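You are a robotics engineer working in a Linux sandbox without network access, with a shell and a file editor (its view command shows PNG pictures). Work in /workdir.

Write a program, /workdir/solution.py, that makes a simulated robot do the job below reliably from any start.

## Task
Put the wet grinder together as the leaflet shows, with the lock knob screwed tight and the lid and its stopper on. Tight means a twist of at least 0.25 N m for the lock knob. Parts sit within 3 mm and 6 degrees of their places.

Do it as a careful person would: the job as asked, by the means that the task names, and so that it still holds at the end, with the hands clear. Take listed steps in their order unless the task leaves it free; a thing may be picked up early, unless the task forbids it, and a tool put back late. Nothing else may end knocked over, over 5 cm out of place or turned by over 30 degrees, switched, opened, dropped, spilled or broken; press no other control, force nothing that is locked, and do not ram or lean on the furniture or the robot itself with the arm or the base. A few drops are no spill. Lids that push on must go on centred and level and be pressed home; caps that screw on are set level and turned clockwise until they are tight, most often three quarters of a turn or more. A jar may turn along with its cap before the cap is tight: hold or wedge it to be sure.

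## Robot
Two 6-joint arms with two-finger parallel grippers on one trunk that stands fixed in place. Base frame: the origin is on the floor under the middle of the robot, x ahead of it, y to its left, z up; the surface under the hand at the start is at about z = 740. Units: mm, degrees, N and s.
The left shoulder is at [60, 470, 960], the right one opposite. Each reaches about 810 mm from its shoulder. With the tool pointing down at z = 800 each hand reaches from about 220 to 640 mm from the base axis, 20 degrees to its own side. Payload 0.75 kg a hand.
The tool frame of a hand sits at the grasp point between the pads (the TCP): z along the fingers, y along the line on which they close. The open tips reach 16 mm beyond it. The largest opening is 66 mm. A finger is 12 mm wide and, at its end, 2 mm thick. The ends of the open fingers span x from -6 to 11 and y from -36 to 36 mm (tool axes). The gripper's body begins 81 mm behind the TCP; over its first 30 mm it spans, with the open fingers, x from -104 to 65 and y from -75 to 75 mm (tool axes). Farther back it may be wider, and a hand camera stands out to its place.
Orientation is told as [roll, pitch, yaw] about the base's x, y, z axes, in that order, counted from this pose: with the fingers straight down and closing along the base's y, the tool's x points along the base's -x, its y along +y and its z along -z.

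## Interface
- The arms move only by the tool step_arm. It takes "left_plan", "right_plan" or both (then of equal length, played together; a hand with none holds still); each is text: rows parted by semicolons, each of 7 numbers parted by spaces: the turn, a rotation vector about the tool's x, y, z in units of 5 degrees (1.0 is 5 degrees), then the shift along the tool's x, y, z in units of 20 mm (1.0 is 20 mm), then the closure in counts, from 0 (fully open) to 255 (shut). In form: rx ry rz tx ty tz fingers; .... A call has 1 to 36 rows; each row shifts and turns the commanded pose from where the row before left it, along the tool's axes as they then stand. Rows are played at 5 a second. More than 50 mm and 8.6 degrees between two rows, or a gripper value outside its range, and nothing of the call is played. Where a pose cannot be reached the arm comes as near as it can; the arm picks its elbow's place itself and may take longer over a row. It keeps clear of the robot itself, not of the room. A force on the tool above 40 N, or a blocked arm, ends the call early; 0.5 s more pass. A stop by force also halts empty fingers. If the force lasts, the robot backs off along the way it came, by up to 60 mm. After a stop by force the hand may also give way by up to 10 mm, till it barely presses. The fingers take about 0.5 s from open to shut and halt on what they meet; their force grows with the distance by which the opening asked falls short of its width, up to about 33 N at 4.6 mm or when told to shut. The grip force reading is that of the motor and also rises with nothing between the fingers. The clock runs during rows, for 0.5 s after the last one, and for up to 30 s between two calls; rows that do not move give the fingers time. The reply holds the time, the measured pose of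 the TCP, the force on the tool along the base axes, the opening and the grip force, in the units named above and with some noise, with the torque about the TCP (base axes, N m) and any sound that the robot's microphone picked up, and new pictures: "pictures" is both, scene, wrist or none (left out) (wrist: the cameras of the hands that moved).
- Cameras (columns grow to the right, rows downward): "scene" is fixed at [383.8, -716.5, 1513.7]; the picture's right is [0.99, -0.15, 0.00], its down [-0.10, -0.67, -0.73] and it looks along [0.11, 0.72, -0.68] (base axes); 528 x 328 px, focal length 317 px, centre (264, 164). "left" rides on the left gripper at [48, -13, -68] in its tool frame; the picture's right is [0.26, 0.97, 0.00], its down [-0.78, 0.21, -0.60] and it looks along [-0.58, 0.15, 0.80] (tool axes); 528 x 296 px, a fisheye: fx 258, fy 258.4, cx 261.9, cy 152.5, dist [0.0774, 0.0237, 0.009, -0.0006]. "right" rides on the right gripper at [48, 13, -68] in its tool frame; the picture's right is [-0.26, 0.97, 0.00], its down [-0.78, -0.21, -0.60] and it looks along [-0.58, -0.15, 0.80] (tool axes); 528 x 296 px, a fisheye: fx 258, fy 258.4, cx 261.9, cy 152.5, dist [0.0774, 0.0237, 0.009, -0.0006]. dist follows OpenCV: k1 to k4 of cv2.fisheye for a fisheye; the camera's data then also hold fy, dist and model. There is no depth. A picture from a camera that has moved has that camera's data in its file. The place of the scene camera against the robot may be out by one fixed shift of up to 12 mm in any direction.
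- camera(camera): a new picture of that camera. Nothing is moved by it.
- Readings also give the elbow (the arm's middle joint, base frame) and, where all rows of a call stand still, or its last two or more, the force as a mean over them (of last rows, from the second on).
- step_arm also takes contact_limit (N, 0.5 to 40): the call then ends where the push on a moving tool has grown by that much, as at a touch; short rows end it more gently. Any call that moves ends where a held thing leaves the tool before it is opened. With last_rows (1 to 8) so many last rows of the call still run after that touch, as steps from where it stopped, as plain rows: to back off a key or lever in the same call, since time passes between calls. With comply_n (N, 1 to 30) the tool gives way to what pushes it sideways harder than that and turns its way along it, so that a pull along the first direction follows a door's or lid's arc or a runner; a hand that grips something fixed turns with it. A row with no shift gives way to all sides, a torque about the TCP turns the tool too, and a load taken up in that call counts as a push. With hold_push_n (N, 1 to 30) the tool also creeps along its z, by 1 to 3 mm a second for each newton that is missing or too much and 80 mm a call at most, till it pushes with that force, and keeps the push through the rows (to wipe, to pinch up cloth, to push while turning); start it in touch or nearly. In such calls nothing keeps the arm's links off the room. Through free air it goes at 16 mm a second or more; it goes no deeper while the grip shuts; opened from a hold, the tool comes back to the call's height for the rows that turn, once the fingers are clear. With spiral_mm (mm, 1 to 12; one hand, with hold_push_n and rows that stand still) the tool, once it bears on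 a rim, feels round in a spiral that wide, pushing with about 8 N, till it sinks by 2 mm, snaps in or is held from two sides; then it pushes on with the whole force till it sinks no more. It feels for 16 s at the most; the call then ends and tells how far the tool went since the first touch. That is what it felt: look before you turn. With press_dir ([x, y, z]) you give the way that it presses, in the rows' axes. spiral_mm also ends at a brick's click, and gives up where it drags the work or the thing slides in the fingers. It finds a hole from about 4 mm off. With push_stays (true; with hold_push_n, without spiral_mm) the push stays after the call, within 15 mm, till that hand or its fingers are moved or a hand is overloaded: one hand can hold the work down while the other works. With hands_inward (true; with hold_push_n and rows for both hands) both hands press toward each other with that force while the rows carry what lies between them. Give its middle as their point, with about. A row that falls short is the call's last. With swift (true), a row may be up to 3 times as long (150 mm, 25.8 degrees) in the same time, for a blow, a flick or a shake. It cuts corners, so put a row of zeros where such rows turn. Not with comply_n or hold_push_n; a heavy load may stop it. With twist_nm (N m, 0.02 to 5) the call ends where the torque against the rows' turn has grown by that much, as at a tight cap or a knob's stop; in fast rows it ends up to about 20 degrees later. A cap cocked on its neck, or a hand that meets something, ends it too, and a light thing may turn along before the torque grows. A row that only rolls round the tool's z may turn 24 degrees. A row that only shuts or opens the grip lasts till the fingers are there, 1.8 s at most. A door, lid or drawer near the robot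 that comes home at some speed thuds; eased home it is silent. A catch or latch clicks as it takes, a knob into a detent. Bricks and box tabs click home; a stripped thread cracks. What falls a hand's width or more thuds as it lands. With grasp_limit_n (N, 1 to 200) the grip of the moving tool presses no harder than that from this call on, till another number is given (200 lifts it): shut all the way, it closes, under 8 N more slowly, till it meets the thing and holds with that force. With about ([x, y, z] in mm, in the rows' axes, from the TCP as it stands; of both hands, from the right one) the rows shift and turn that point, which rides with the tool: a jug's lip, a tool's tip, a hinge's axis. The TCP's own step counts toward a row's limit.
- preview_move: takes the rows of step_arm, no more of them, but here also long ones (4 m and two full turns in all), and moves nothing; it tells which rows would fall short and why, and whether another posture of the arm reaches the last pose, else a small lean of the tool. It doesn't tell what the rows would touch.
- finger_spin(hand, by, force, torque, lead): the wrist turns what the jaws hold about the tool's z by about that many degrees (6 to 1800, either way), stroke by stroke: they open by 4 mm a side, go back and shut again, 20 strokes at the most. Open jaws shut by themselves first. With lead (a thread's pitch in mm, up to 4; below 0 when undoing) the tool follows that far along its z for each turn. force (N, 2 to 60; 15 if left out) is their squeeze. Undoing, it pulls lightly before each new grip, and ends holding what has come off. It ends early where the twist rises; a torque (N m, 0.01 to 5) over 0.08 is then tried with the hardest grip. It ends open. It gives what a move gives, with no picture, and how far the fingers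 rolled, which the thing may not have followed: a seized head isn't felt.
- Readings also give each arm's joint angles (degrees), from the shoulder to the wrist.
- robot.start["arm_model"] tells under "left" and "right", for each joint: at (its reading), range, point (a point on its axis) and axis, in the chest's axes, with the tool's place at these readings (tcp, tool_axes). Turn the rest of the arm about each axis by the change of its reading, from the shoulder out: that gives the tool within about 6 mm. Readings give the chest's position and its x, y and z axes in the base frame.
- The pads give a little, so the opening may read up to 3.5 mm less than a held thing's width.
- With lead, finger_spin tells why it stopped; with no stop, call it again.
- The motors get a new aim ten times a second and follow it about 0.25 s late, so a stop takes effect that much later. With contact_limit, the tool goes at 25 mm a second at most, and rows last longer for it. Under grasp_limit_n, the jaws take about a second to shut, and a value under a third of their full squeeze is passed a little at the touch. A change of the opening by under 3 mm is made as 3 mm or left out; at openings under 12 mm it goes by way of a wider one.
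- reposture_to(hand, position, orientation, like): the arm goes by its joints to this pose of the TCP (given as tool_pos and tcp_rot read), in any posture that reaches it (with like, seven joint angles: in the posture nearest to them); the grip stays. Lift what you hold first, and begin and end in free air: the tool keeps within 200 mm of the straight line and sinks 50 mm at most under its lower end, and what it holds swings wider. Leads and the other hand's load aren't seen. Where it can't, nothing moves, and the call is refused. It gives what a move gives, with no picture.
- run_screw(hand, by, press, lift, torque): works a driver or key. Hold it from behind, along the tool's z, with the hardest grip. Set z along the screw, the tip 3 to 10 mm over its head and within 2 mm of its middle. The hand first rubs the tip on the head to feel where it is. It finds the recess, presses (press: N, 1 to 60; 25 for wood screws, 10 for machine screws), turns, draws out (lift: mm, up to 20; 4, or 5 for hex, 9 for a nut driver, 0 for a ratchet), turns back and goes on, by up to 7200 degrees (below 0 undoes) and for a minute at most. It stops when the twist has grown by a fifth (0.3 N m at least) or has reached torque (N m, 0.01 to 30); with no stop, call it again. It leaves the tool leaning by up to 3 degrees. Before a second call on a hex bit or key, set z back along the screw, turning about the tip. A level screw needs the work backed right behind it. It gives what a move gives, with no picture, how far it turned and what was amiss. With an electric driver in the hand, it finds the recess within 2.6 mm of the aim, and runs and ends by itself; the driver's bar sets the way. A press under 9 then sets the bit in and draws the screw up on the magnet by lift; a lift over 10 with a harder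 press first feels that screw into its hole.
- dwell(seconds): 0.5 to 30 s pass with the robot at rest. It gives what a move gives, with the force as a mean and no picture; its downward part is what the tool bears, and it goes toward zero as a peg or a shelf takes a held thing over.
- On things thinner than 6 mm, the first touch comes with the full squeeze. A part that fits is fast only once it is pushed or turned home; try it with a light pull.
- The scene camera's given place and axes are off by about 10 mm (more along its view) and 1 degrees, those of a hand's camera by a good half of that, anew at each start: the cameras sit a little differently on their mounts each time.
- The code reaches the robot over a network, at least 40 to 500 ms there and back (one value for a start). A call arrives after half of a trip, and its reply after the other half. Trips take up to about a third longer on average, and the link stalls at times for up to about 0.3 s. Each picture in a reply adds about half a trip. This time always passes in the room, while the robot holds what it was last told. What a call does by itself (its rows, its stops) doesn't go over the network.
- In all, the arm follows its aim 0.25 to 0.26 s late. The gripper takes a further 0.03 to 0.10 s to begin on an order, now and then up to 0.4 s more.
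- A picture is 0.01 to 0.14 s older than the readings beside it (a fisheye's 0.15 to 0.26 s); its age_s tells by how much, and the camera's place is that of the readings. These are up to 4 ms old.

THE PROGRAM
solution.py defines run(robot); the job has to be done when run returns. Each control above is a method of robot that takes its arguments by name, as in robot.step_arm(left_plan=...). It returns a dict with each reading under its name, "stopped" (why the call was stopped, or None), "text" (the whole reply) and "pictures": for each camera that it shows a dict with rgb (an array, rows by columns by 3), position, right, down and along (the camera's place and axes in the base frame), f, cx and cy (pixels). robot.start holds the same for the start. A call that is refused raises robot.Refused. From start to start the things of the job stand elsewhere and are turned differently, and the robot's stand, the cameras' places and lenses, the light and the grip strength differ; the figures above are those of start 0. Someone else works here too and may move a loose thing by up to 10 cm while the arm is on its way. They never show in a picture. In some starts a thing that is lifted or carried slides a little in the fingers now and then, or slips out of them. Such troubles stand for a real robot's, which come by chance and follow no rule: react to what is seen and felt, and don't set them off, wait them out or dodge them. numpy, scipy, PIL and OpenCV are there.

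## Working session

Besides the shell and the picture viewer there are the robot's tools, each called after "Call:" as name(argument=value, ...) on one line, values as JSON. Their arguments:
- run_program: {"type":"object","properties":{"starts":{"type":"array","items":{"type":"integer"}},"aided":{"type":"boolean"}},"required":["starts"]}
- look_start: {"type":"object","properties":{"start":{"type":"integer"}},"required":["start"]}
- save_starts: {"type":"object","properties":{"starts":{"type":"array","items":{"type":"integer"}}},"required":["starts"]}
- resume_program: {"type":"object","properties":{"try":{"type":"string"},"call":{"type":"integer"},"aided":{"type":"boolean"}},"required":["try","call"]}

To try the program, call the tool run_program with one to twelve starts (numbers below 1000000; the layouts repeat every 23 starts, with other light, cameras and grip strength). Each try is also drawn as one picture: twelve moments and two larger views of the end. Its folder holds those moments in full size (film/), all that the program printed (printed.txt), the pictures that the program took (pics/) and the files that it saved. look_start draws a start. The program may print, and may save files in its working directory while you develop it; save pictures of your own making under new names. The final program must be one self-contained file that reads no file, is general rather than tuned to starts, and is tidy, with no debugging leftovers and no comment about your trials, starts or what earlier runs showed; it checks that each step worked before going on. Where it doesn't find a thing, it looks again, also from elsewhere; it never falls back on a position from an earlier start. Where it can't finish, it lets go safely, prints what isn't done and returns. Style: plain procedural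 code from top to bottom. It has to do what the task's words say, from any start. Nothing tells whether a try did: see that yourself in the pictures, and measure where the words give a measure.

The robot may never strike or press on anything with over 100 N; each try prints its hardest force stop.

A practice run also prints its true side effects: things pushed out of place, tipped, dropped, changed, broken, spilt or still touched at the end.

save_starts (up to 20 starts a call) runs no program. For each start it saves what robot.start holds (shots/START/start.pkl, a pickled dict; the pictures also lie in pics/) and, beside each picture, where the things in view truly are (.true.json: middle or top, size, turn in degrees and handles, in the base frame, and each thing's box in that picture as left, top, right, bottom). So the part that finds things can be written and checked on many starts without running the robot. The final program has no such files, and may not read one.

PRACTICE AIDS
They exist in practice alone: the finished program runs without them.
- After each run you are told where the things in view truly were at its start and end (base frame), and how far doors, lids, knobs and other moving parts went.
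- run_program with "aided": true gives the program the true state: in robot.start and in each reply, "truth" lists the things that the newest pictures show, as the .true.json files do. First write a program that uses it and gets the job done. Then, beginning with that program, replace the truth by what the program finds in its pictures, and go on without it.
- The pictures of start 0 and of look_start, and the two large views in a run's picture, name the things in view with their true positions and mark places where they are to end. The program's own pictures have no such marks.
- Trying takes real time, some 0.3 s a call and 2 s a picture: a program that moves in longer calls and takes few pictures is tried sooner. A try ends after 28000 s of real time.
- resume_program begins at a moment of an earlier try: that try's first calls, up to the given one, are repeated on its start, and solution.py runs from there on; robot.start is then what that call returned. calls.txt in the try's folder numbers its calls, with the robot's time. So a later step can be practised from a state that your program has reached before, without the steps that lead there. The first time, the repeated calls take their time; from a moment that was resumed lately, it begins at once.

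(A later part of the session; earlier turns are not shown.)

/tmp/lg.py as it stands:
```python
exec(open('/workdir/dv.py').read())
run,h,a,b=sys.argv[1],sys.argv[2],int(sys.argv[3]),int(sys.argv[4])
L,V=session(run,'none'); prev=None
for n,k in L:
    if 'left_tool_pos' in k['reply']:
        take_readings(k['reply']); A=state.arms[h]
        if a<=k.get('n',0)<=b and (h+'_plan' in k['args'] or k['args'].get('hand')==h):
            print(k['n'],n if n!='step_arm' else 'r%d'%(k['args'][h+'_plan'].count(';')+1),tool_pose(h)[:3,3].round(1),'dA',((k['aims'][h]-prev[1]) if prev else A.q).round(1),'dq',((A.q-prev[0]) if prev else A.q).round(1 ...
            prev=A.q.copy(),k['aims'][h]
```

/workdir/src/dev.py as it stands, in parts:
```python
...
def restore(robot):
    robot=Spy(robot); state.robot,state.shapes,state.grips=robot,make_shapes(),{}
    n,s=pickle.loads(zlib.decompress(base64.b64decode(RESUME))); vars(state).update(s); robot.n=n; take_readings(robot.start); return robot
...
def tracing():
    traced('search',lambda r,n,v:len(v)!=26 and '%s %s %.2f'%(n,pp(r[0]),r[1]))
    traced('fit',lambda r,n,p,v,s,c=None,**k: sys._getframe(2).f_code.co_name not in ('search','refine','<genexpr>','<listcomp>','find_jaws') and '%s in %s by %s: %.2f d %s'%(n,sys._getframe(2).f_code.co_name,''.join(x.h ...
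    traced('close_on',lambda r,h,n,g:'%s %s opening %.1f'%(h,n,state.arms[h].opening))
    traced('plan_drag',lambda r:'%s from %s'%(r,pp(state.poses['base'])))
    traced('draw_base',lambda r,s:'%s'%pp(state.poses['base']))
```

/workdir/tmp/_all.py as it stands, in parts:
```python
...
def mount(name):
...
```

```bash
cd /workdir && cat src/60_survey.py src/65_handling.py src/70_fitting_parts.py src/dev.py; cat mk.py; cat /tmp/main.py
```

```text
# ---------------------------------------------------------------- surveying the table

SURVEY = {  # place of the tool, direction of its lean from the arm's own, lean, spin
    LEFT: [((300, 330, 1090), 0, 5, 0), ((330, 520, 980), -10, 10, 60), ((330, 540, 940), 30, 25, 140),
           ((480, 440, 1000), 35, 20, 70), ((520, 440, 960), -35, 35, -20), ((620, 380, 960), -30, 50, -110),
           ((450, 400, 1000), 0, 0, -160), ((380, 330, 1060), -40, 25, -130), ((420, 200, 1090), 20, 10, -60),
           ((480, 180, 1080), 30, 45, 10), ((440, 60, 1080), -10, 35, 60), ((330, 190, 1090), 0, 5, 20),
           ((300, 300, 1030), -10, 10, 30)],
    RIGHT: [((300, -330, 1050), 0, 5, 0), ((330, -520, 960), 10, 10, -60), ((330, -500, 920), -30, 25, -140),
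            ((480, -420, 960), -35, 20, -70), ((520, -420, 920), 35, 35, 20), ((620, -340, 940), 30, 50, 110),
            ((450, -350, 960), 0, 0, 160), ((380, -300, 1000), 40, 25, 130), ((520, -240, 1040), -20, 10, 60),
            ((620, -220, 1020), -10, 45, -10), ((440, -220, 1030), 10, 25, -60), ((320, -240, 980), 10, 5, -50),
            ((290, -110, 990), 0, 10, 70)],
}
THINGS = ("board", "mat", "leaflet", "base", "drum", "lid", "roller 1", "roller 2", "wiper 1", "wiper 2", "holder",
          "plate", "stopper", "knob", "ring")


def survey():
    """Takes pictures of the table with both hands, from above all that stands on it."""
    views = []
    for stations in zip(*SURVEY.values()):
        paths = {}
        for hand, (place, azimuth, lean, spin) in zip(SURVEY, stations):
            goal = joints_for(hand, pointing(place, bearing(hand, place) + azimuth, lean, spin))
            paths[hand] = timed(hand, [state.arms[hand].aim, goal])
        count = max(map(len, paths.values()))
        if play({hand: path + path[-1:] * (count - len(path)) for hand, path in paths.items()})["stopped"]:
            raise Trouble("an arm was stopped while looking round")
        views += pictures(*HANDS)
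    return views


def turn_to_vents(pose, views):
    """The base's pose turned so that its x axis, along which the post's flat lies, runs through the vents."""
    y, z = np.meshgrid(np.arange(-26, 27, 2.0), np.arange(28, 82.0))
    patch, evidence = np.dstack([np.full_like(y, 122), y, z]), np.zeros(2)
    for quarter in range(4):
        face = apply(pose @ rz(90 * quarter), patch)
        for view in views:
            way, pixels = view.pose[:3, 3] - face[27, 13], project(view, face)
            sharpness = unit(way) @ (pose @ rz(90 * quarter))[:3, 0] * view.focal[0] / norm(way)
            if sharpness > 0.35 and sample(view.clear, pixels).min() > 0.9:
                rows = sample(view.rgb.astype(np.float32), pixels).mean(1)
                light = np.log(rows.sum(1) + 30)
                ripple = np.std((light - np.convolve(light, np.ones(9) / 9, "same"))[5:-5])
                red = np.percentile(likeness("red", view.hand, rows), 70)
                evidence[quarter % 2] += sharpness ** 2 * np.clip(red * ripple / 0.03 - 1, -1, 1)
    return pose if evidence[0] > evidence[1] else pose @ rz(90)


def note(name, pose):
    state.poses[name] = pose
    if name == "base":
        state.poses["post"] = pose
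    if name == "leaflet":
        state.poses["leaflet 2"], state.poses["leaflet 3"] = pose @ shift(y=-200), pose @ shift(y=200)


def nearer_hand(point):
    return LEFT if point[1] > 0 else RIGHT


def look_around(point, away, turn=0):
    """Pictures of a place from three sides."""
    hand = nearer_hand(point)
    spots = np.c_[circle(60, 8), np.zeros(8)] + point
    return [look(hand, spots, line_of_sight(bearing(hand, point) + turn + azimuth, 60), away) for azimuth in (-100, 20, 140)]


def find(name, views):
    """Finds a thing in the pictures; where they leave a doubt it looks closer, and then all over the table."""
    places = [(x, y, TABLE + 30) for y in (-250, 0, 400) for x in (380, 620)]
    state.poses.pop(name, None)
    for attempt in range(5):
        pose, share = search(name, views)
        if share > SIGNS[kind_of(name)][4] - 0.04 * (attempt + 1):
            return note(name, turn_to_vents(pose, views) if name == "base" else pose)
        if attempt % 2 == 0 and share > 0.15:
            views = views + look_around(apply(pose, shape_of(name).middle), 150 + shape_of(name).radius, 40 * attempt)
        else:
            views = [view for place in places for view in look_around(np.array(place), 280, 40 * attempt)]
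    raise Trouble("the %s was not found" % name)


def take_stock():
    """Calibrates both arms and their cameras, and finds everything on the table."""
    views = survey()
    calibrate(views)
    balance_colours(views)
    find_jaws(views)
    state.table_edge = table_edge(views)
    doubtful = []
    for name in THINGS:
        pose, share = search(name, views)
        if share > 0:
            note(name, turn_to_vents(pose, views) if name == "base" else pose)
        if share < SIGNS[kind_of(name)][4] - 0.04 and name not in ("board", "mat", "leaflet"):
            doubtful.append(name)
    for name in doubtful:
        find(name, views)


# ---------------------------------------------------------------- picking up and putting down

WEIGHTS = {"drum": 14.0, "roller": 4.7, "lid": 2.0}


def holder_of(name):
    return next((hand for hand, (held, _) in state.held.items() if held == name), None)


def move(hand, goal, pace=0.5):
    """A straight move that is not meant to touch anything."""
    reply = glide(hand, goal, pace)
    if reply["stopped"]:
        raise Trouble("the %s arm was stopped: %s" % (hand, reply["stopped"]))


def confirm(hand, name):
    """Fits a resting part to a new picture; if it is not where it was, its place is forgotten."""
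    pose, share = fit(name, state.poses[name], pictures(hand), looseness(name, state.poses[name], 4))
    if share < 0.55 * SIGNS[kind_of(name)][4]:
        state.lost[name] = state.poses.pop(name)[:3, 3]
        raise Trouble("the %s is not where it was" % name)
    note(name, pose)


def measure_grasp(hand, views):
    """Fits the held part's pose in the hand."""
    name, grasp = state.held[hand]
    grasp, share = fit(name, grasp, views, (3, 1, 3, 2, 5, 2), hand, pivot=inv(grasp)[:3, 3])
    state.held[hand] = name, grasp
    return share


def close_on(hand, name, grip):
    """Shuts the fingers and checks by their opening that they have the part."""
    set_grip(hand, SHUT, grasp_limit_n=10 if name == "ring" else 200)
    hold_still(hand, 4)
    if not -5 < state.arms[hand].opening - grip.width < 4:
        set_grip(hand, closure_for(grip.width + 14))
        raise Trouble("the %s hand did not get hold of the %s" % (hand, name))


def take_as_held(hand, name, pose, grip):
    """Notes a part as held; the closing fingers have centred it between them."""
    slip = inv(pose @ grip.tool) @ tool_pose(hand)
    state.held[hand] = name, shift(-slip[0, 3], 0, -slip[2, 3]) @ inv(grip.closed)
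    set_load(hand, WEIGHTS.get(kind_of(name), 0.0))


def pick_up(hand, name, plan):
    set_grip(hand, OPEN)
    travel(hand, raised(state.poses[name] @ plan.grip.tool, HOVER))
    confirm(hand, name)
    state.arms[hand].grip = closure_for(plan.opening)
    move(hand, raised(state.poses[name] @ plan.grip.tool, 20))
    confirm(hand, name)
    goal = state.poses[name] @ plan.grip.tool
    settle(hand, raised(goal, 20), tolerance=(1.5, 1.5, 5), tries=3)
    descend(hand, goal, step=5, tolerance=1.0)
    settle(hand, goal, tolerance=(1.2, 1.2, 1), tries=4)
    close_on(hand, name, plan.grip)
    take_as_held(hand, name, state.poses.pop(name), plan.grip)
    move(hand, raised(tool_pose(hand), HOVER), 0.3)
    measure_grasp(hand, pictures(hand))


def let_go(hand, opening, rise):
    """Takes the part's weight off the arm, opens the fingers and raises them off the part."""
    name, grasp = state.held.pop(hand)
    state.poses[name] = tool_pose(hand) @ grasp
    set_load(hand, 0.0)
    relax(hand)
    set_grip(hand, closure_for(opening))
    move(hand, raised(tool_pose(hand), rise), 0.4)


def put_down(hand, place, opening):
    """Stands the held part on the table."""
    name = state.held[hand][0]
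    travel(hand, raised(place @ inv(state.held[hand][1]), HOVER))
    measure_grasp(hand, pictures(hand))
    goal = place @ inv(state.held[hand][1])
    move(hand, raised(goal, 14))
    descend(hand, raised(goal, -5), step=3, push=3, tolerance=2)
    let_go(hand, opening, HOVER)
    state.poses[name] = set_down(name, frame(state.poses[name][:3, 3], place[:3, :3]))


def hand_over(name, plan):
    """The right hand holds its part out, and the left hand takes it."""
    travel(RIGHT, plan.place @ inv(state.held[RIGHT][1]))
    measure_grasp(RIGHT, pictures(RIGHT))
    part, grip = tool_pose(RIGHT) @ state.held[RIGHT][1] @ plan.twin, plan.take.grip
    set_grip(LEFT, OPEN)
    travel(LEFT, part @ grip.tool @ shift(z=-HOVER))
    for back in (22, 0):
        part, share = fit(name, part, pictures(LEFT), (2.5, 2.5, 2.5, 1, 1, 1))
        if share < 0.15:
            raise Trouble("the left camera does not see the %s in the right hand" % name)
        state.arms[LEFT].grip = closure_for(grip.width + 20)
        move(LEFT, part @ grip.tool @ shift(z=-back), 0.3)
    settle(LEFT, part @ grip.tool, tolerance=(1, 1, 1))
    close_on(LEFT, name, grip)
    take_as_held(LEFT, name, part, grip)
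    del state.held[RIGHT]
    set_load(RIGHT, 0.0)
    for hand in HANDS:
        relax(hand)
    set_grip(RIGHT, closure_for(grip.width + 20))
    move(RIGHT, tool_pose(RIGHT) @ shift(z=-HOVER), 0.4)
    measure_grasp(LEFT, pictures(LEFT))


def locate_base():
    """Fits the base to pictures from both sides."""
    base, views = state.poses["base"], []
    for hand in HANDS:
        for azimuth in (-25, 35):
            sight = line_of_sight(bearing(hand, base[:3, 3]) + azimuth, 35)
            views.append(look(hand, apply(base, [(0, 0, z) for z in (140, 180, 220)]) - 20 * sight, sight, 240))
    pose, share = fit("base", base, views, (5, 5, 0.7, 0.3, 0.3, 9))
    if share < 0.5:
        find("base", views)
    else:
        note("base", pose)
    pose = fit("base", state.poses["base"], views, (2, 2, 0.7, 0.3, 0.3, 2))[0]
    note("base", fit("post", pose, views, (1.5, 1.5, 0.7, 0.2, 0.2, 0))[0])


def draw_base(step):
    """Slides the base by its post, low down so that it cannot tip."""
    base, arm = state.poses["base"], state.arms[LEFT]
    turned_base = frame(base[:3, 3]) @ rz(heading(-step))
    plan = plan_carry(LEFT, "post", turned_base, [frame(step) @ turned_base], 10)
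    if plan is None:
        raise Trouble("no way to take hold of the post")
    grip = turned_base @ plan.grip.tool
    set_grip(LEFT, OPEN)
    travel(LEFT, grip @ shift(z=-70))
    seen, share = fit("post", base, pictures(LEFT), (4, 4, 0.7, 0.2, 0.2, 0))
    if share < 0.2:
        raise Trouble("the base is not where it was")
    grip = frame(seen[:3, 3] - base[:3, 3]) @ grip
    move(LEFT, grip)
    settle(LEFT, grip, tolerance=(1.5, 1.5, 2), tries=3)
    close_on(LEFT, "post", plan.grip)
    for _ in range(int(norm(step) / 5) + 20):
        gone = (tool_pose(LEFT) - grip)[:3, 3] @ unit(step)
        if gone > norm(step) - 3:
            break
        change = joints_for(LEFT, frame(unit(step) * min(gone + 12, norm(step))) @ grip) - arm.q
        if play({LEFT: timed_again(LEFT, np.linspace(arm.aim, arm.aim + 0.8 * change, 3)[1:])})["stopped"]:
            break
    note("base", frame((tool_pose(LEFT) - grip)[:3, 3] * (1, 1, 0)) @ seen)
    relax(LEFT)
    set_grip(LEFT, OPEN)
    move(LEFT, tool_pose(LEFT) @ shift(z=-70))


def bring_base_near():
    """Draws the base into the left arm's reach; it may turn as it slides, so this goes by short pulls."""
    for attempt in range(6):
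        locate_base()
        step = plan_drag()
        if norm(step) < 20 or attempt == 5:
            return
        park(RIGHT)
        draw_base(step / np.ceil(norm(step) / 100))


# ---------------------------------------------------------------- putting parts in place

STAGES = {  # what a part is lined up with, its point that goes in; over its seat: where it is clear, may catch, is to go
    "drum": ("post", (0, 0, 0), 131, (131, 90), -5), "holder": ("post", (0, 0, 45), 102, (57, 45, 16), -4),
    "roller": ("holder", (38, 0, 0), 49, (49,), 20), "wiper": ("holder", (4, 0, 22), 51, (51,), -4),
    "plate": ("post", (0, 0, 0), 40, (40,), 3), "ring": ("post", (0, 0, 0), 24, (24,), 3),
    "knob": ("post", (0, 0, 0), 12, (12,), -3), "lid": ("drum", (0, 0, 0), 52, (5,), -5), "stopper": ("lid", (0, 0, 0), 11, (11,), -4),
}
APPROACH = 25.0


def sharpness(view, point, radius):
    """How well a picture tells a thing's place: fully across the line of sight, along it by the thing's size."""
    way = point - view.pose[:3, 3]
    return np.eye(3) - np.outer(unit(way), unit(way)) * (1 - 0.5 * min(1, radius / norm(way)) ** 2)


def misplacement(name, target, views):
    """How far the held part truly is from where the arm's angles put it, measured against its target."""
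    part, shifts = tool_pose(LEFT) @ state.held[LEFT][1], (2.5, 2.5, 2.5, 0, 0, 0)
    weights, total = 0.01 * np.eye(3), np.zeros(3)
    for view in views:
        seen, share = fit(name, part, [view], shifts)
        goal, goal_share = fit(target, state.poses[target], [view], shifts)
        if share > 0.2 and (goal_share > 0.4 or view.hand == RIGHT):
            weight = sharpness(view, part[:3, 3], shape_of(name).radius) * (1 if goal_share > 0.25 else 0.2)
            weights += weight
            total += weight @ ((seen - part) - (goal - state.poses[target]) * (goal_share > 0.25))[:3, 3]
    return np.linalg.solve(weights, total)


def watch(name, goal, azimuth):
    """Brings the right camera to where it sees the held part and its target from the side."""
    target, point, clear, _, low = STAGES[kind_of(name)]
    skin = apply(state.poses[target], shape_of(target).skin)
    part = apply(raised(goal, clear + 8), shape_of(name).skin)
    middle = apply(raised(goal, clear), (point[0], 0, 0))
    points = np.concatenate([cloud[np.argsort(norm(cloud - middle))[:40:2]] for cloud in (skin, part)])
    things = obstacles(RIGHT) + arm_things(LEFT, joints_for(LEFT, raised(goal, low) @ inv(state.held[LEFT][1])), FULL_OPENING)
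    sight = line_of_sight(bearing(RIGHT, middle) + azimuth, 0 if name == "drum" else 28)
    travel(RIGHT, viewpoint(RIGHT, points, sight, 130 + 0.8 * shape_of(name).radius, things))


def lower_into_place(name, goal):
    """Lines the held part up by both cameras and lowers it; where it catches it is raised a little and tried again."""
    target, point, clear, catches, low = STAGES[kind_of(name)]
    error = np.zeros(3)

    def tool_at(height):
        return frame(-error) @ raised(goal, height) @ inv(state.held[LEFT][1]), apply(state.held[LEFT][1], point)

    travel(LEFT, tool_at(clear + APPROACH)[0])
    descend(LEFT, *tool_at(clear + 10))
    views = []
    for azimuth in (40, -40):
        watch(name, goal, azimuth)
        views += pictures(RIGHT)
    views += pictures(LEFT)
    measure_grasp(LEFT, views)
    error = misplacement(name, target, views)
    print("   error", error, "views %.0f apart" % angle(*[v.pose[:3, 3] - tool_pose(LEFT)[:3, 3] for v in views[:2]]))
    checkpoint(name + " lined up")
    descend(LEFT, *tool_at(catches[0] + 5))
    for catch, below in zip(catches, catches[1:] + (None,)):
        for attempt in range(8):
            settle(LEFT, *tool_at(catch + 3), (0.4, 0.4, 1.5))
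            print("   [%d] at %d miss" % (state.robot.n, catch), offset(LEFT, *tool_at(catch + 3)))
            short = descend(LEFT, *tool_at(max(catch - 5, low)), step=2, tolerance=0.4)
            print("   [%d] short %.1f push %.1f" % (state.robot.n, short, push_of(LEFT)), offset(LEFT, *tool_at(catch - 5)))
            if not short or short + max(catch - 5, low) < 2:
                break
        else:
            raise Trouble("the %s does not go into its place" % name)
        short = descend(LEFT, *tool_at(below + 5 if below else low), push=6, tolerance=0.8)
        print("   [%d] on: short %.1f push %.1f" % (state.robot.n, short, push_of(LEFT)), offset(LEFT, *tool_at(0)))
    measure_grasp(LEFT, pictures(LEFT, RIGHT))


def seat_poses(name):
    """The poses in which a part sits on the base."""
    seats = SEATS[kind_of(name)][0]
    return twins_of(name, state.poses["base"] @ seats[name.endswith("2")])


def fetch(name):
    _, _, clear, _, low = STAGES[kind_of(name)]
    low = max(low, 0)
    goals, rise = [raised(goal, low) for goal in seat_poses(name)], clear + APPROACH - low
    plan = plan_carry(LEFT, name, state.poses[name], goals, rise)
    if plan is None and kind_of(name) in ("roller", "wiper"):
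        handover = plan_handover(name, handy_grips(RIGHT, name, [state.poses[name]], HOVER, 50), goals, rise)
        if handover is None:
            raise Trouble("no way to fetch the %s" % name)
        park(LEFT)
        pick_up(RIGHT, name, handover.give)
        hand_over(name, handover)
        park(RIGHT)
        plan = handover.take
    else:
        if plan is None:
            relay = plan_relay(name, goals, rise)
            if relay is None:
                raise Trouble("no way to fetch the %s" % name)
            park(LEFT)
            pick_up(RIGHT, name, relay)
            put_down(RIGHT, relay.goal, relay.release)
            plan = plan_carry(LEFT, name, state.poses[name], goals, rise)
        park(RIGHT)
        pick_up(LEFT, name, plan)
    state.goal, state.release = raised(plan.goal, -low), plan.release
    checkpoint(name + " held")


def mount(name):
    if LEFT not in state.held:
        fetch(name)
    lower_into_place(name, state.goal)
    let_go(LEFT, state.release, HOVER)
    state.poses[name] = state.goal
    fit(name, state.goal, pictures(LEFT, RIGHT), (2, 2, 5, 2, 2, 2))
    checkpoint(name + " on")


import pickle, time, os, sys, base64, zlib, traceback
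np.set_printoptions(precision=2, suppress=True, linewidth=200)
def dlog(name, **kw):
    with open('log.pkl','ab') as f: pickle.dump((name, kw), f)
def snapshot():
    return {k:v for k,v in vars(state).items() if k not in ('robot','shapes','grips')}
def pp(T): return np.r_[T[:3,3],heading(T[:2,0]),angle(T[:3,2],UP)].round(1)
class Spy:
    def __init__(s, robot): s.r=robot; s.start=robot.start; s.Refused=robot.Refused; s.n=0; s.last=robot.start; dlog('start',reply=robot.start)
    def __getattr__(s, k):
        f=getattr(s.r,k)
        def g(**kw):
            r=f(**kw); s.n+=1; s.last=r
            dlog(k, n=s.n, args=kw, reply=dict(r), aims={h:a.aim.copy() for h,a in state.arms.items() if hasattr(a,'aim')}, state=snapshot() if r.get('pictures') else None)
            if r.get('stopped'): print('   [%d] stopped: %s'%(s.n,r['stopped']))
            for l in r['text'].split('\n'):
                if 'sound' in l or 'fell short' in l or 'heard' in l: print('   [%d]'%s.n,l[:200])
            return r
        return g
def checkpoint(tag):
    dlog('checkpoint',tag=tag,n=state.robot.n,state=snapshot(),reply={}); print('== %s: call %d t %.0f cpu %.0f'%(tag,state.robot.n,state.robot.last['t'],time.process_time()),flush=True)
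def restore(robot):
    robot=Spy(robot); state.robot,state.shapes,state.grips=robot,make_shapes(),{}
    n,s=pickle.loads(zlib.decompress(base64.b64decode(RESUME))); vars(state).update(s); robot.n=n; take_readings(robot.start); return robot
def traced(name,fmt):
    f=globals()[name]
    def g(*a,**k):
        r=f(*a,**k); t=fmt(r,*a,**k)
        if t: print('   [%d] %s %s'%(state.robot.n,name,t),flush=True)
        return r
    globals()[name]=g
def tracing():
    traced('search',lambda r,n,v:len(v)!=26 and '%s %s %.2f'%(n,pp(r[0]),r[1]))
    traced('fit',lambda r,n,p,v,s,c=None,**k: sys._getframe(2).f_code.co_name not in ('search','refine','<genexpr>','<listcomp>','find_jaws') and '%s in %s by %s: %.2f d %s'%(n,sys._getframe(2).f_code.co_name,''.join(x.hand[0] for x in v),r[1],np.r_[apply(r[0],shape_of(n).middle)-apply(p,shape_of(n).middle),untwist(r[0]@inv(p))[3:]].round(1)))
    traced('close_on',lambda r,h,n,g:'%s %s opening %.1f'%(h,n,state.arms[h].opening))
    traced('plan_drag',lambda r:'%s from %s'%(r,pp(state.poses['base'])))
    traced('draw_base',lambda r,s:'%s'%pp(state.poses['base']))
"mk.py [run tag]: build solution.py with dev hooks; with a run and a checkpoint tag, embed that state for resume_program"
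import sys,glob,pickle,zlib,base64,ast
src=''.join(open(f).read() for f in sorted(glob.glob('/workdir/src/[0-9]*.py')))+open('/workdir/src/dev.py').read()
if len(sys.argv)>2:
    f=open(glob.glob('/workdir/runs/%s/log.pkl'%sys.argv[1])[0],'rb'); ck=None
    while True:
        try: n,k=pickle.load(f)
        except Exception: break
        if n=='checkpoint' and k['tag']==sys.argv[2]: ck=k
    st=ck['state']
    import numpy as np
    for a in st['arms'].values():
        for key,v in (('load',0.0),('bias',np.zeros((2,6))),('anchored',True)):
            if not hasattr(a,key): setattr(a,key,v)
    src+='RESUME=%r\n'%base64.b64encode(zlib.compress(pickle.dumps((ck['n'],st)))).decode(); print('call',ck['n'])
src+=open('/tmp/main.py').read(); ast.parse(src); open('/workdir/solution.py','w').write(src)
def run(robot):
    restore(robot); tracing()
    for name in ('roller 1','roller 2','wiper 1','wiper 2','plate','ring'):
        mount(name)
```

```bash
cd /workdir && cat > /tmp/main.py <<'E'
def run(robot):
    restore(robot); tracing()
    for name in ('roller 2','wiper 1','wiper 2','plate','ring'):
        mount(name)
E
python3 mk.py 018_start0 'roller 1 on'; cat /tmp/t_plan.py; cat dv.py; cat /tmp/vw.py; cat lg.sh
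```

```text
call 357
exec(open('/workdir/dv.py').read())
def desc(h,T): return 'lean %.0f q %s'%(angle(T[:3,2],-UP),joints_for(h,T).round().astype(int))
names=sys.argv[1].split(',')
for s in map(int,sys.argv[2:]):
    if glob.glob('runs/012_start%d'%s): session('012_start%d'%s)
    else: sviews(s)
    state.poses,state.table_edge=pickle.load(open(f'tmp/poses_{s}.pkl','rb')); P=state.poses
    st=plan_drag(); B=P['base']; d0=norm((B[:3,3]-SHOULDER[LEFT])[:2]); note('base',frame(st)@B); B=P['base']
    print('S',s,'d %.0f->%.0f'%(d0,norm((B[:3,3]-SHOULDER[LEFT])[:2])),end=' ')
    t0=time.time()
    for n in ('drum','holder','roller 1','roller 2','wiper 1','wiper 2','plate','ring','knob','lid','stopper'):
        _,_,clear,_,low=STAGES[kind_of(n)]; low=max(low,0); goals,rise=[raised(g,low) for g in seat_poses(n)],clear+APPROACH-low
        if kind_of(n) in names or names==['all']:
            if n in('drum','lid'): p=plan_carry(LEFT,n,P[n],goals,rise); t=p and '%.0f'%p.cost
            elif kind_of(n) in('roller','wiper'):
                p=plan_handover(n,handy_grips(RIGHT,n,[P[n]],HOVER,50),goals,rise); t=p and '%.0f=%.0f+%.0f a%.0f'%(p.cost,p.give.cost,p.take.cost,p.apart)
                if p and len(sys.argv)<5: t+='\n      at %s give %s %s take %s %s seat %s\n'%(pp(p.place).round(),p.give.grip.tool[:3,3].round(),desc(RIGHT,p.place@p.give.grip.tool),p.take.grip.tool[:3,3].round(),desc(LEFT,p.place@p.twin@p.take.grip.tool),desc(LEFT,p.take.goal@p.take.grip.tool))
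            else: p=plan_relay(n,goals,rise); t=p and '%.0f'%p.total
            print(' ',n[:3],t or 'NONE',end='')
        P[n]=B@SEATS[kind_of(n)][0][n.endswith('2')]
    print(' %.0fs'%(time.time()-t0))
"offline helpers: replay logs with the source modules"
import glob, pickle, sys, time, os
_src=''.join(open(f).read() for f in sorted(glob.glob('/workdir/src/[0-9]*.py')))
open('/workdir/tmp/_all.py','w').write(_src)
exec(compile(_src,'/workdir/tmp/_all.py','exec'))
from tools import grid
np.set_printoptions(precision=2, suppress=True, linewidth=200)
def load(run):
    d=glob.glob(f'/workdir/runs/{run}') or glob.glob(f'/workdir/runs/{run}*'); f=open(d[0]+'/log.pkl','rb'); L=[]
    while True:
        try: L.append(pickle.load(f))
        except Exception: return L
def restart(L):
    r=L[0][1]['reply']
    if len(r.get('pictures') or {})<3: r=load('013_start0')[0][1]['reply']
    begin(SimpleNamespace(start=r,reposture_to=lambda **k:r,Refused=KeyError))
def bgr(rgb): return np.ascontiguousarray(rgb[:,:,::-1])
def survey_views(L):
    restart(L); V=[]
    for n,k in L[1:]:
        r=k['reply']
        if 'left_tool_pos' in r: take_readings(r)
        for h,p in (r.get('pictures') or {}).items():
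            if h!='scene': V.append(make_view(h,p))
    return V
def sviews(s):
    V=survey_views(load('010_start%d'%s)); E=pickle.load(open(f'/workdir/tmp/cal_{s}.pkl','rb'))
    for h in HANDS: state.arms[h].errors=E[h]; state.arms[h].stand=mounting(h,E[h])
    balance_colours(V)
    for v in V: v.pose=true_camera(v.hand,v.q)
    return V
def oldviews(run='006'):
    from tools import log
    sviews(0); V=[]
    for n,r in log(run):
        take_readings(r)
        for h,p in r['pictures'].items(): V.append(make_view(h,p))
    return V
def rect(v,o,u,w,hw,hh,k=2,gridmm=20,gamma=1):
    a,b=np.meshgrid(np.arange(-hw*k,hw*k+1)/k,-np.arange(-hh*k,hh*k+1)/k)
    X=np.array(o)+a[...,None]*np.array(u)+b[...,None]*np.array(w); uv=project(v,X).astype(np.float32)
    im=cv2.remap(bgr(v.rgb),uv,None,cv2.INTER_CUBIC)
    if gamma!=1: im=(255*(im/255.)**gamma).astype(np.uint8)
    ov=im.copy()
    for x in range(-(hw//gridmm)*gridmm,hw+1,gridmm):
        cv2.line(ov,((x+hw)*k,0),((x+hw)*k,2*hh*k),(255,255,0),1); cv2.putText(im,str(x),((x+hw)*k+2,2*hh*k-3),0,.35,(0,255,255),1)
    for y in range(-(hh//gridmm)*gridmm,hh+1,gridmm):
        cv2.line(ov,(0,(hh-y)*k),(2*hw*k,(hh-y)*k),(255,255,0),1); cv2.putText(im,str(y),(2,(hh-y)*k-2),0,.35,(0,255,255),1)
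    return cv2.addWeighted(im,.7,ov,.3,0)
import json
def truth(s):
    T={}
    for c in('scene','left','right'):
        for t in json.load(open(f'/workdir/shots/{s}/pics/000_{c}.true.json'))['things']: T.setdefault(t['name'],{})[tuple(t['centre'])]=t
    return {k:list(v.values()) for k,v in T.items()}
def draw(v,items,k=2,crop=None,hide=True,mode='dots'):
    "items: list of (name,pose)"
    im=cv2.resize(bgr(v.rgb),None,fx=k,fy=k,interpolation=cv2.INTER_CUBIC); P=[]
    for name,pose in items:
        e=visible_edges(shape_of(name),pose,v,surroundings(v,[name]) if hide else [])
        for p,o in zip(e.pixels,e.outline):
            c=((p+.5)*k-.5); cv2.circle(im,tuple((c*16).round().astype(int)),14,(255,0,255) if o else (0,255,0),-1,cv2.LINE_AA,4)
        P.append(e.pixels)
    if crop:
        P=np.concatenate(P); c=(P.min(0)+P.max(0))/2 if len(P) else project(v,items[0][1][:3,3])
        w,h=(crop,crop) if np.isscalar(crop) else crop
        M=np.float32([[1,0,-(c[0]*k-w/2)//1],[0,1,-(c[1]*k-h/2)//1]]); im=cv2.warpAffine(im,M,(w,h))
    return im
def near_views(V,p,n=6,border=20):
    c=[(norm(v.pose[:3,3]-p),i) for i,v in enumerate(V) if in_picture(v,project(v,p),border) and not finger_mask(v,3)[tuple(project(v,p)[::-1].astype(int))]]
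    return [V[i] for _,i in sorted(c)[:n]]
def pp(T): return np.r_[T[:3,3],heading(T[:2,0]),angle(T[:3,2],UP)]
STARTS=(0,1,2,3,4,5,6,8,14,15,21,23)
def descend(f,x,steps,iters=3):
    x=np.array(x,float); steps=np.array(steps,float)*np.ones(len(x)); best=f(x); print('start',best)
    for it in range(iters):
        for i in range(len(x)):
            for sg in (1,-1):
                ok=False
                while True:
                    y=x.copy(); y[i]+=sg*steps[i]; v=f(y)
                    if v>best+1e-4: best,x,ok=v,y,True
                    else: break
                if ok: break
        steps*=.5; print(it,round(best,4),x,flush=True)
    return x
def session(run,upto=None):
    "views of a run with the state at its first checkpoint (or last picture)"
    L=load(run); restart(L); V=[]; last=None
    for n,k in L[1:]:
        if k.get('state'): last=k['state']
        if n=='checkpoint' and (upto is None or k['tag']==upto): break
    if last:
        import copy
        for h in HANDS:
            for f in('errors','stand','jaws','tint','mount'): setattr(state.arms[h],f,getattr(last['arms'][h],f))
    for n,k in L[1:]:
        r=k['reply']
        if 'left_tool_pos' in r: take_readings(r)
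        for h,p in (r.get('pictures') or {}).items():
            if h!='scene':
                state.held=k['state']['held']; v=make_view(h,p); v.n=k['n']; v.poses=k['state']['poses']; V.append(v)
    state.held={}; state.poses=dict(last['poses']); state.table_edge=last.get('table_edge')
    return L,V
def sheet(ims,cols,name='tmp/a.png',scale=1):
    h=max(i.shape[0] for i in ims); w=max(i.shape[1] for i in ims)
    ims=[np.pad(i,((0,h-i.shape[0]),(0,w-i.shape[1]),(0,0))) for i in ims]; ims+=[np.zeros_like(ims[0])]*(-len(ims)%cols)
    cv2.imwrite(name,cv2.resize(np.vstack([np.hstack(ims[i:i+cols]) for i in range(0,len(ims),cols)]),None,fx=scale,fy=scale,interpolation=cv2.INTER_AREA))
def label(im,t): cv2.putText(im,str(t),(4,16),0,.5,(0,0,0),3); cv2.putText(im,str(t),(4,16),0,.5,(255,255,255),1); return im
def at(run,tag):
    "restore the state of a checkpoint offline"
    L=load(run); restart(L)
    for n,k in L:
        if n=='checkpoint' and k['tag']==tag: vars(state).update(k['state'])
    return L
"vw.py RUN n1,n2.. [k]: pictures with the believed poses drawn"
exec(open('/workdir/dv.py').read())
L,V=session(sys.argv[1],'none'); ns=[int(x) for x in sys.argv[2].split(',')]; names=sys.argv[3].split(',') if len(sys.argv)>3 and sys.argv[3] else []; k=float(sys.argv[4]) if len(sys.argv)>4 else 1.5
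ims=[]
for v in V:
    if v.n in ns:
        state.poses=dict(v.poses); P=dict(v.poses); P.update({n:true_tool(h,v.hands[h][0])@g for h,(n,g) in v.held.items()})
        ims.append(label(draw(v,[(n,P[n]) for n in names if n in P],k),'%d %s'%(v.n,v.hand)))
        print(v.n,v.hand,{n:pp(P[n]).round(1).tolist() for n in names if n in P})
sheet(ims,2)
OMP_NUM_THREADS=1 python3 /tmp/lg.py "$@" | sed 's/  */ /g; s/\[ /[/g; s/-0\. /0 /g; s/ 0\. / 0 /g; s/\[0\. /[0 /g'
```

Call:
resume_program(try="018_start0", call=357)

```text
start 0: the program crashed; ended at 829 s after 213 calls; force stops 0; side effects: none; picture: runs/019_start0/film.png
truly, at the start (base frame, mm): grinder base middle [500.0, 86.0, 875.0], turned -76.0 degrees; grinder drum middle [390.0, 421.0, 795.0], turned 86.0 degrees; roller holder middle [680.0, -166.0, 771.0], turned 92.0 degrees; stone roller middle [419.0, -137.0, 782.0], turned -90.0 degrees; batter wiper middle [390.0, -368.0, 785.0], turned -90.0 degrees; stone roller middle [419.0, -242.0, 782.0], turned -90.0 degrees; batter wiper middle [450.0, -368.0, 785.0], turned -90.0 degrees; pressure plate middle [576.0, -198.0, 756.0], turned 180.0 degrees; buffer ring middle [736.0, -302.0, 746.0], turned -155.0 degrees; grinder lid middle [645.0, 496.0, 792.0], turned 73.0 degrees; lid stopper middle [508.0, -305.0, 763.0], turned 90.0 degrees; lock knob middle [643.0, -360.0, 752.0], turned 77.0 degrees; draining board middle [490.0, -260.0, 751.0], turned -90.0 degrees
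truly, at the end (base frame, mm): grinder base middle [437.0, 142.0, 875.0], turned -94.0 degrees; grinder drum middle [439.0, 143.0, 926.0], turned 38.0 degrees; roller holder middle [439.0, 142.0, 938.0], turned 86.0 degrees; stone roller middle [445.0, 193.0, 927.0], turned 82.0 degrees; batter wiper middle [381.0, 146.0, 931.0], turned 176.0 degrees; stone roller middle [437.0, 90.0, 927.0], turned -92.0 degrees; batter wiper middle [496.0, 138.0, 931.0], turned -3.0 degrees; pressure plate middle [554.0, -142.0, 756.0], turned 178.0 degrees; buffer ring middle [736.0, -302.0, 746.0], turned -155.0 degrees; grinder lid middle [645.0, 496.0, 792.0], turned 73.0 degrees; lid stopper middle [507.0, -305.0, 763.0], turned 89.0 degrees; lock knob middle [643.0, -360.0, 752.0], turned 77.0 degrees; draining board middle [490.0, -260.0, 751.0], turned -91.0 degrees; wet grinder leaflet middle [879.0, -41.0, 873.0], turned -83.0 degrees; draining board middle [510.0, 414.0, 744.0], turned -94.0 degrees; lunch carrier leaflet middle [-40.0, 691.0, 1113.0], turned 0.0 degrees
.3 -0.2  0.4 -0.1 -0.  -0.9]
   [503] fit wiper 2 in confirm by r: 0.42 d [-0.2 -0.7 -0.  -0.  -0.   0. ]
   [510] close_on right wiper 2 opening 3.7
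   [512] fit wiper 2 in measure_grasp by r: 0.50 d [-1.  -3.3 -0.9  4.1 -1.2  2.4]
   [514] fit wiper 2 in measure_grasp by r: 0.50 d [ 0.1 -0.2 -0.4 -0.1  0.   0.4]
   [517] fit wiper 2 in hand_over by l: 0.27 d [-3.3  1.9  0.6  0.5  1.3  2.5]
   [519] fit wiper 2 in hand_over by l: 0.41 d [ 0.4  0.1 -0.2  0.1  0.3  1.3]
   [524] close_on left wiper 2 opening 3.7
   [529] fit wiper 2 in measure_grasp by l: 0.21 d [ 1.5  0.2 -0.5  0.1  0.4  0.1]
== wiper 2 held: call 530 t 767 cpu 16
   [539] fit wiper 2 in measure_grasp by rrl: 0.47 d [ 0.1 -0.4 -1.3 -0.1  0.1  0.2]
   [539] fit wiper 2 in misplacement by r: 0.44 d [-0.   0.9  0.6  0.  -0.  -0. ]
   [539] fit holder in misplacement by r: 0.46 d [-0.5 -1.4  1.7  0.  -0.   0. ]
   [539] fit wiper 2 in misplacement by r: 0.60 d [-0.7  1.2 -0.6  0.  -0.   0. ]
   [539] fit holder in misplacement by r: 0.42 d [-0.7  0.2  0.6  0.  -0.   0. ]
   [539] fit wiper 2 in misplacement by l: 0.77 d [-1.   1.4 -0.7 -0.   0.   0. ]
   [539] fit holder in misplacement by l: 0.00 d [0. 0. 0. 0. 0. 0.]
   error [ 0.12  1.02 -0.84] views 49 apart
== wiper 2 lined up: call 539 t 791 cpu 20
   [547] at 51 miss [ 1.7  -1.52  3.57  0.64 -1.47 -0.12]
   [550] short 0.0 push -6.6 [ 0.39 -1.59  2.41  0.44 -1.38  0.35]
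   [561] on: short 3.1 push 6.6 [-0.6   0.41  0.85  0.92 -0.35  0.2 ]
   [562] fit wiper 2 in measure_grasp by lr: 0.60 d [-0.1  0.  -0.8  0.5 -0.3 -0.5]
   [566] fit wiper 2 in mount by lr: 0.65 d [-0.1 -1.  -1.1  0.1 -0.4  0.3]
== wiper 2 on: call 566 t 817 cpu 20
   [570] fit plate in confirm by r: 0.01 d [-0.7  1.3  0.   0.   0.  -0. ]
Traceback (most recent call last):
  File "solution.py", line 1969, in run
    mount(name)
    ~~~~~^^^^^^
  File "solution.py", line 1920, in mount
    fetch(name)
    ~~~~~^^^^^^
  File "solution.py", line 1909, in fetch
    pick_up(RIGHT, name, relay)
    ~~~~~~~^^^^^^^^^^^^^^^^^^^^
  File "solution.py", line 1687, in pick_up
    confirm(hand, name)
    ~~~~~~~^^^^^^^^^^^^
  File "solution.py", line 1656, in confirm
    raise Trouble("the %s is not where it was" % name)
<run_path>.Trouble: the plate is not where it was
```

View /workdir/runs/019_start0/film.png

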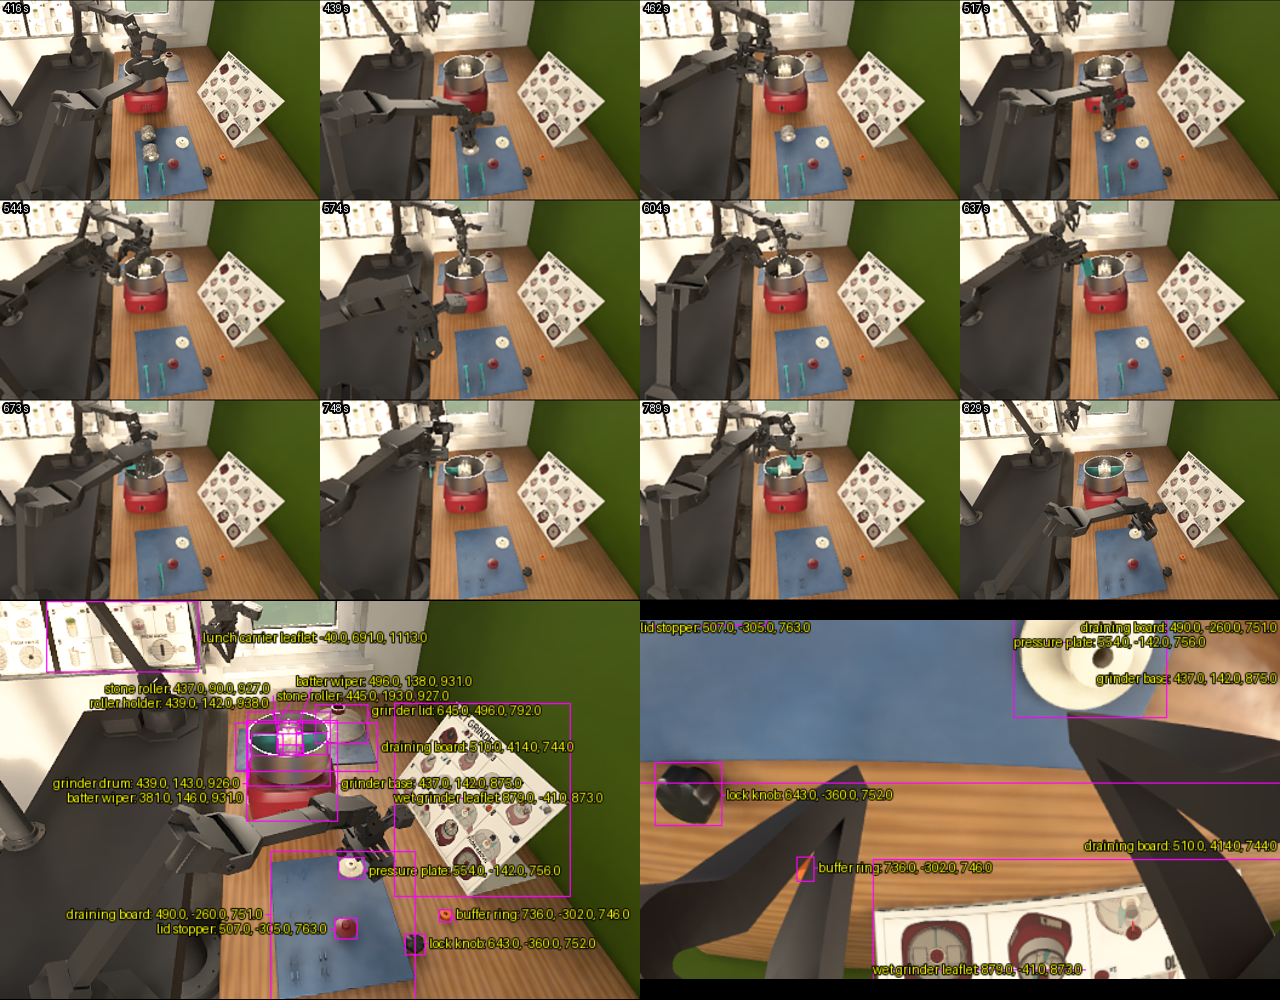

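```bash
cd /workdir && head -c 6000 runs/019_start0/printed.txt
```

```text
   [361] fit roller 2 in confirm by r: 0.63 d [ 0.3 -0.3  0.7 -0.1  0.  -0.2]
   [363] fit roller 2 in confirm by r: 0.61 d [-0.2  0.2  0.1 -0.   0.  -0.1]
   [373] close_on right roller 2 opening 49.6
   [375] fit roller 2 in measure_grasp by r: 0.54 d [-0.1 -0.1  0.5  0.1  1.8 -0.2]
   [377] fit roller 2 in measure_grasp by r: 0.51 d [-0.   0.  -0.1 -0.1  0.7 -0.1]
   [380] fit roller 2 in hand_over by l: 0.33 d [-0.5 -0.2 -1.3 -0.2 -0.2  0.2]
   [382] fit roller 2 in hand_over by l: 0.32 d [-0.  -0.  -0.1  0.2  0.2  0.2]
   [389] close_on left roller 2 opening 49.6
   [394] fit roller 2 in measure_grasp by l: 0.28 d [-0.   0.2  0.2 -0.   0.4 -0. ]
== roller 2 held: call 395 t 564 cpu 3
   [404] fit roller 2 in measure_grasp by rrl: 0.27 d [ 0.1 -0.1 -0.1  0.1  0.4  0.2]
   [404] fit roller 2 in misplacement by r: 0.28 d [ 1.6  0.2  2.1 -0.   0.   0. ]
   [404] fit holder in misplacement by r: 0.39 d [-0.1 -1.3  2.2  0.  -0.   0. ]
   [404] fit roller 2 in misplacement by r: 0.37 d [ 0.9 -0.1  1.5 -0.  -0.   0. ]
   [404] fit holder in misplacement by r: 0.33 d [ 0.2  0.5  1.1 -0.  -0.   0. ]
   [404] fit roller 2 in misplacement by l: 0.34 d [-0.2 -0.   0.   0.  -0.   0. ]
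   [404] fit holder in misplacement by l: 0.41 d [-0.9  0.1 -0.7 -0.  -0.   0. ]
   error [1.47 0.02 0.08] views 61 apart
== roller 2 lined up: call 404 t 588 cpu 7
   [406] at 49 miss [ 0.26 -0.18 -1.43  0.15 -0.83  0.49]
   [411] short 0.0 push 0.2 [ 0.45 -1.2   1.84 -0.46 -1.42  0.79]
   [417] on: short 0.0 push -0.5 [ -0.63  -0.22 -20.66   0.24  -0.82   0.29]
   [418] fit roller 2 in measure_grasp by lr: 0.21 d [-0.2  0.3  0.2 -0.4 -0.1 -0.7]
   [422] fit roller 2 in mount by lr: 0.17 d [ 0.2 -0.1 -2.7  0.2 -0.   0.5]
== roller 2 on: call 422 t 607 cpu 8
   [426] fit wiper 1 in confirm by r: 0.25 d [-0.2 -0.6 -0.1 -0.   0.   0.2]
   [428] fit wiper 1 in confirm by r: 0.32 d [-0.3 -0.2  0.   0.  -0.  -8.7]
   [435] close_on right wiper 1 opening 4.7
   [437] fit wiper 1 in measure_grasp by r: 0.29 d [-0.1  0.3 -0.1 -0.5 -0.1  0.1]
   [439] fit wiper 1 in measure_grasp by r: 0.25 d [-0.  -0.2 -0.   0.2 -0.   0. ]
   [442] fit wiper 1 in hand_over by l: 0.42 d [ 0.6  1.9  1.  -0.  -0.6 -0.4]
   [444] fit wiper 1 in hand_over by l: 0.39 d [-0.1  0.4  0.9  0.2 -0.  -0.2]
   [448] close_on left wiper 1 opening 3.7
   [453] fit wiper 1 in measure_grasp by l: 0.59 d [ 0.5  0.2 -0.9  0.   0.6 -0.3]
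== wiper 1 held: call 454 t 661 cpu 10
   [463] fit wiper 1 in measure_grasp by rrl: 0.73 d [ 0.3 -0.3 -1.4  0.1 -0.8 -0.1]
   [463] fit wiper 1 in misplacement by r: 0.57 d [ 0.2  0.4  0.7  0.  -0.   0. ]
   [463] fit holder in misplacement by r: 0.35 d [-0.6  0.7  1.  -0.   0.  -0. ]
   [463] fit wiper 1 in misplacement by r: 0.71 d [ 0.  0.  0. -0. -0. -0.]
   [463] fit holder in misplacement by r: 0.29 d [ 0.3  1.   0.9 -0.  -0.  -0. ]
   [463] fit wiper 1 in misplacement by l: 0.88 d [-0.1 -0.3 -0.2  0.  -0.   0. ]
   [463] fit holder in misplacement by l: 0.30 d [-2.   0.   0.7  0.  -0.  -0. ]
   error [ 0.57 -0.12 -0.98] views 65 apart
== wiper 1 lined up: call 463 t 683 cpu 14
   [473] at 51 miss [ 1.49 -0.89 -0.12 -0.74 -0.4  -0.05]
   [478] short 0.0 push -0.1 [ 0.66 -0.46 -0.15 -1.16 -0.79 -0.04]
   [492] on: short 1.9 push 7.0 [-0.12 -0.34  2.06 -0.63 -0.21 -0.11]
   [493] fit wiper 1 in measure_grasp by lr: 0.36 d [ 0.2 -0.1 -0.4 -0.1  0.2 -0. ]
   [497] fit wiper 1 in mount by lr: 0.48 d [-2.3  2.5 -0.6  3.3 -0.4 -0.4]
== wiper 1 on: call 497 t 714 cpu 15
   [501] fit wiper 2 in confirm by r: 0.51 d [-3.3 -0.2  0.4 -0.1 -0.  -0.9]
   [503] fit wiper 2 in confirm by r: 0.42 d [-0.2 -0.7 -0.  -0.  -0.   0. ]
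   [510] close_on right wiper 2 opening 3.7
   [512] fit wiper 2 in measure_grasp by r: 0.50 d [-1.  -3.3 -0.9  4.1 -1.2  2.4]
   [514] fit wiper 2 in measure_grasp by r: 0.50 d [ 0.1 -0.2 -0.4 -0.1  0.   0.4]
   [517] fit wiper 2 in hand_over by l: 0.27 d [-3.3  1.9  0.6  0.5  1.3  2.5]
   [519] fit wiper 2 in hand_over by l: 0.41 d [ 0.4  0.1 -0.2  0.1  0.3  1.3]
   [524] close_on left wiper 2 opening 3.7
   [529] fit wiper 2 in measure_grasp by l: 0.21 d [ 1.5  0.2 -0.5  0.1  0.4  0.1]
== wiper 2 held: call 530 t 767 cpu 16
   [539] fit wiper 2 in measure_grasp by rrl: 0.47 d [ 0.1 -0.4 -1.3 -0.1  0.1  0.2]
   [539] fit wiper 2 in misplacement by r: 0.44 d [-0.   0.9  0.6  0.  -0.  -0. ]
   [539] fit holder in misplacement by r: 0.46 d [-0.5 -1.4  1.7  0.  -0.   0. ]
   [539] fit wiper 2 in misplacement by r: 0.60 d [-0.7  1.2 -0.6  0.  -0.   0. ]
   [539] fit holder in misplacement by r: 0.42 d [-0.7  0.2  0.6  0.  -0.   0. ]
   [539] fit wiper 2 in misplacement by l: 0.77 d [-1.   1.4 -0.7 -0.   0.   0. ]
   [539] fit holder in misplacement by l: 0.00 d [0. 0. 0. 0. 0. 0.]
   error [ 0.12  1.02 -0.84] views 49 apart
== wiper 2 lined up: call 539 t 791 cpu 20
   [547] at 51 miss [ 1.7  -1.52  3.57  0.64 -1.47 -0.12]
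   [550] short 0.0 push -6.6 [ 0.39 -1.59  2.41  0.44 -1.38  0.35]
   [561] on: short 3.1 push 6.6 [-0.6   0.41  0.85  0.92 -0.35  0.2 ]
   [562] fit wiper 2 in measure_grasp by lr: 0.60 d [-0.1  0.  -0.8  0.5 -0.3 -0.5]
   [566] fit wiper 2 in mount by lr: 0.65 d [-0.1 -1.  -1.1  0.1 -0.4  0.3]
== wiper 2 on: call 566 t 817 cpu 20
   [570] fit plate in confirm by r: 0.01 d [-0.7  1.3  0.   0.   0.  -0. ]
Traceback (most recent call last):
  File "solution.py", line 1969, in run
    mount(name)
    ~~~~~^^^^^^
  File "solution.py", line 1920, in mount
    fetch(name)
    ~~~~~^^^^^^
  File "solution.py", line 1909, in fetch
    pick_up(RIGHT, name, relay)
    ~~~~~~~^^^^^^^^^^^^^^^^^^^^
  File "solution.py", line 1687, in pick_up
    confirm(hand, name)
    ~~~~~~~^^^^^^^^^^^^
  File "solution.py", line 1656, in confirm
    raise Trouble("the %s is not where it was" % name)
<run_pat
```

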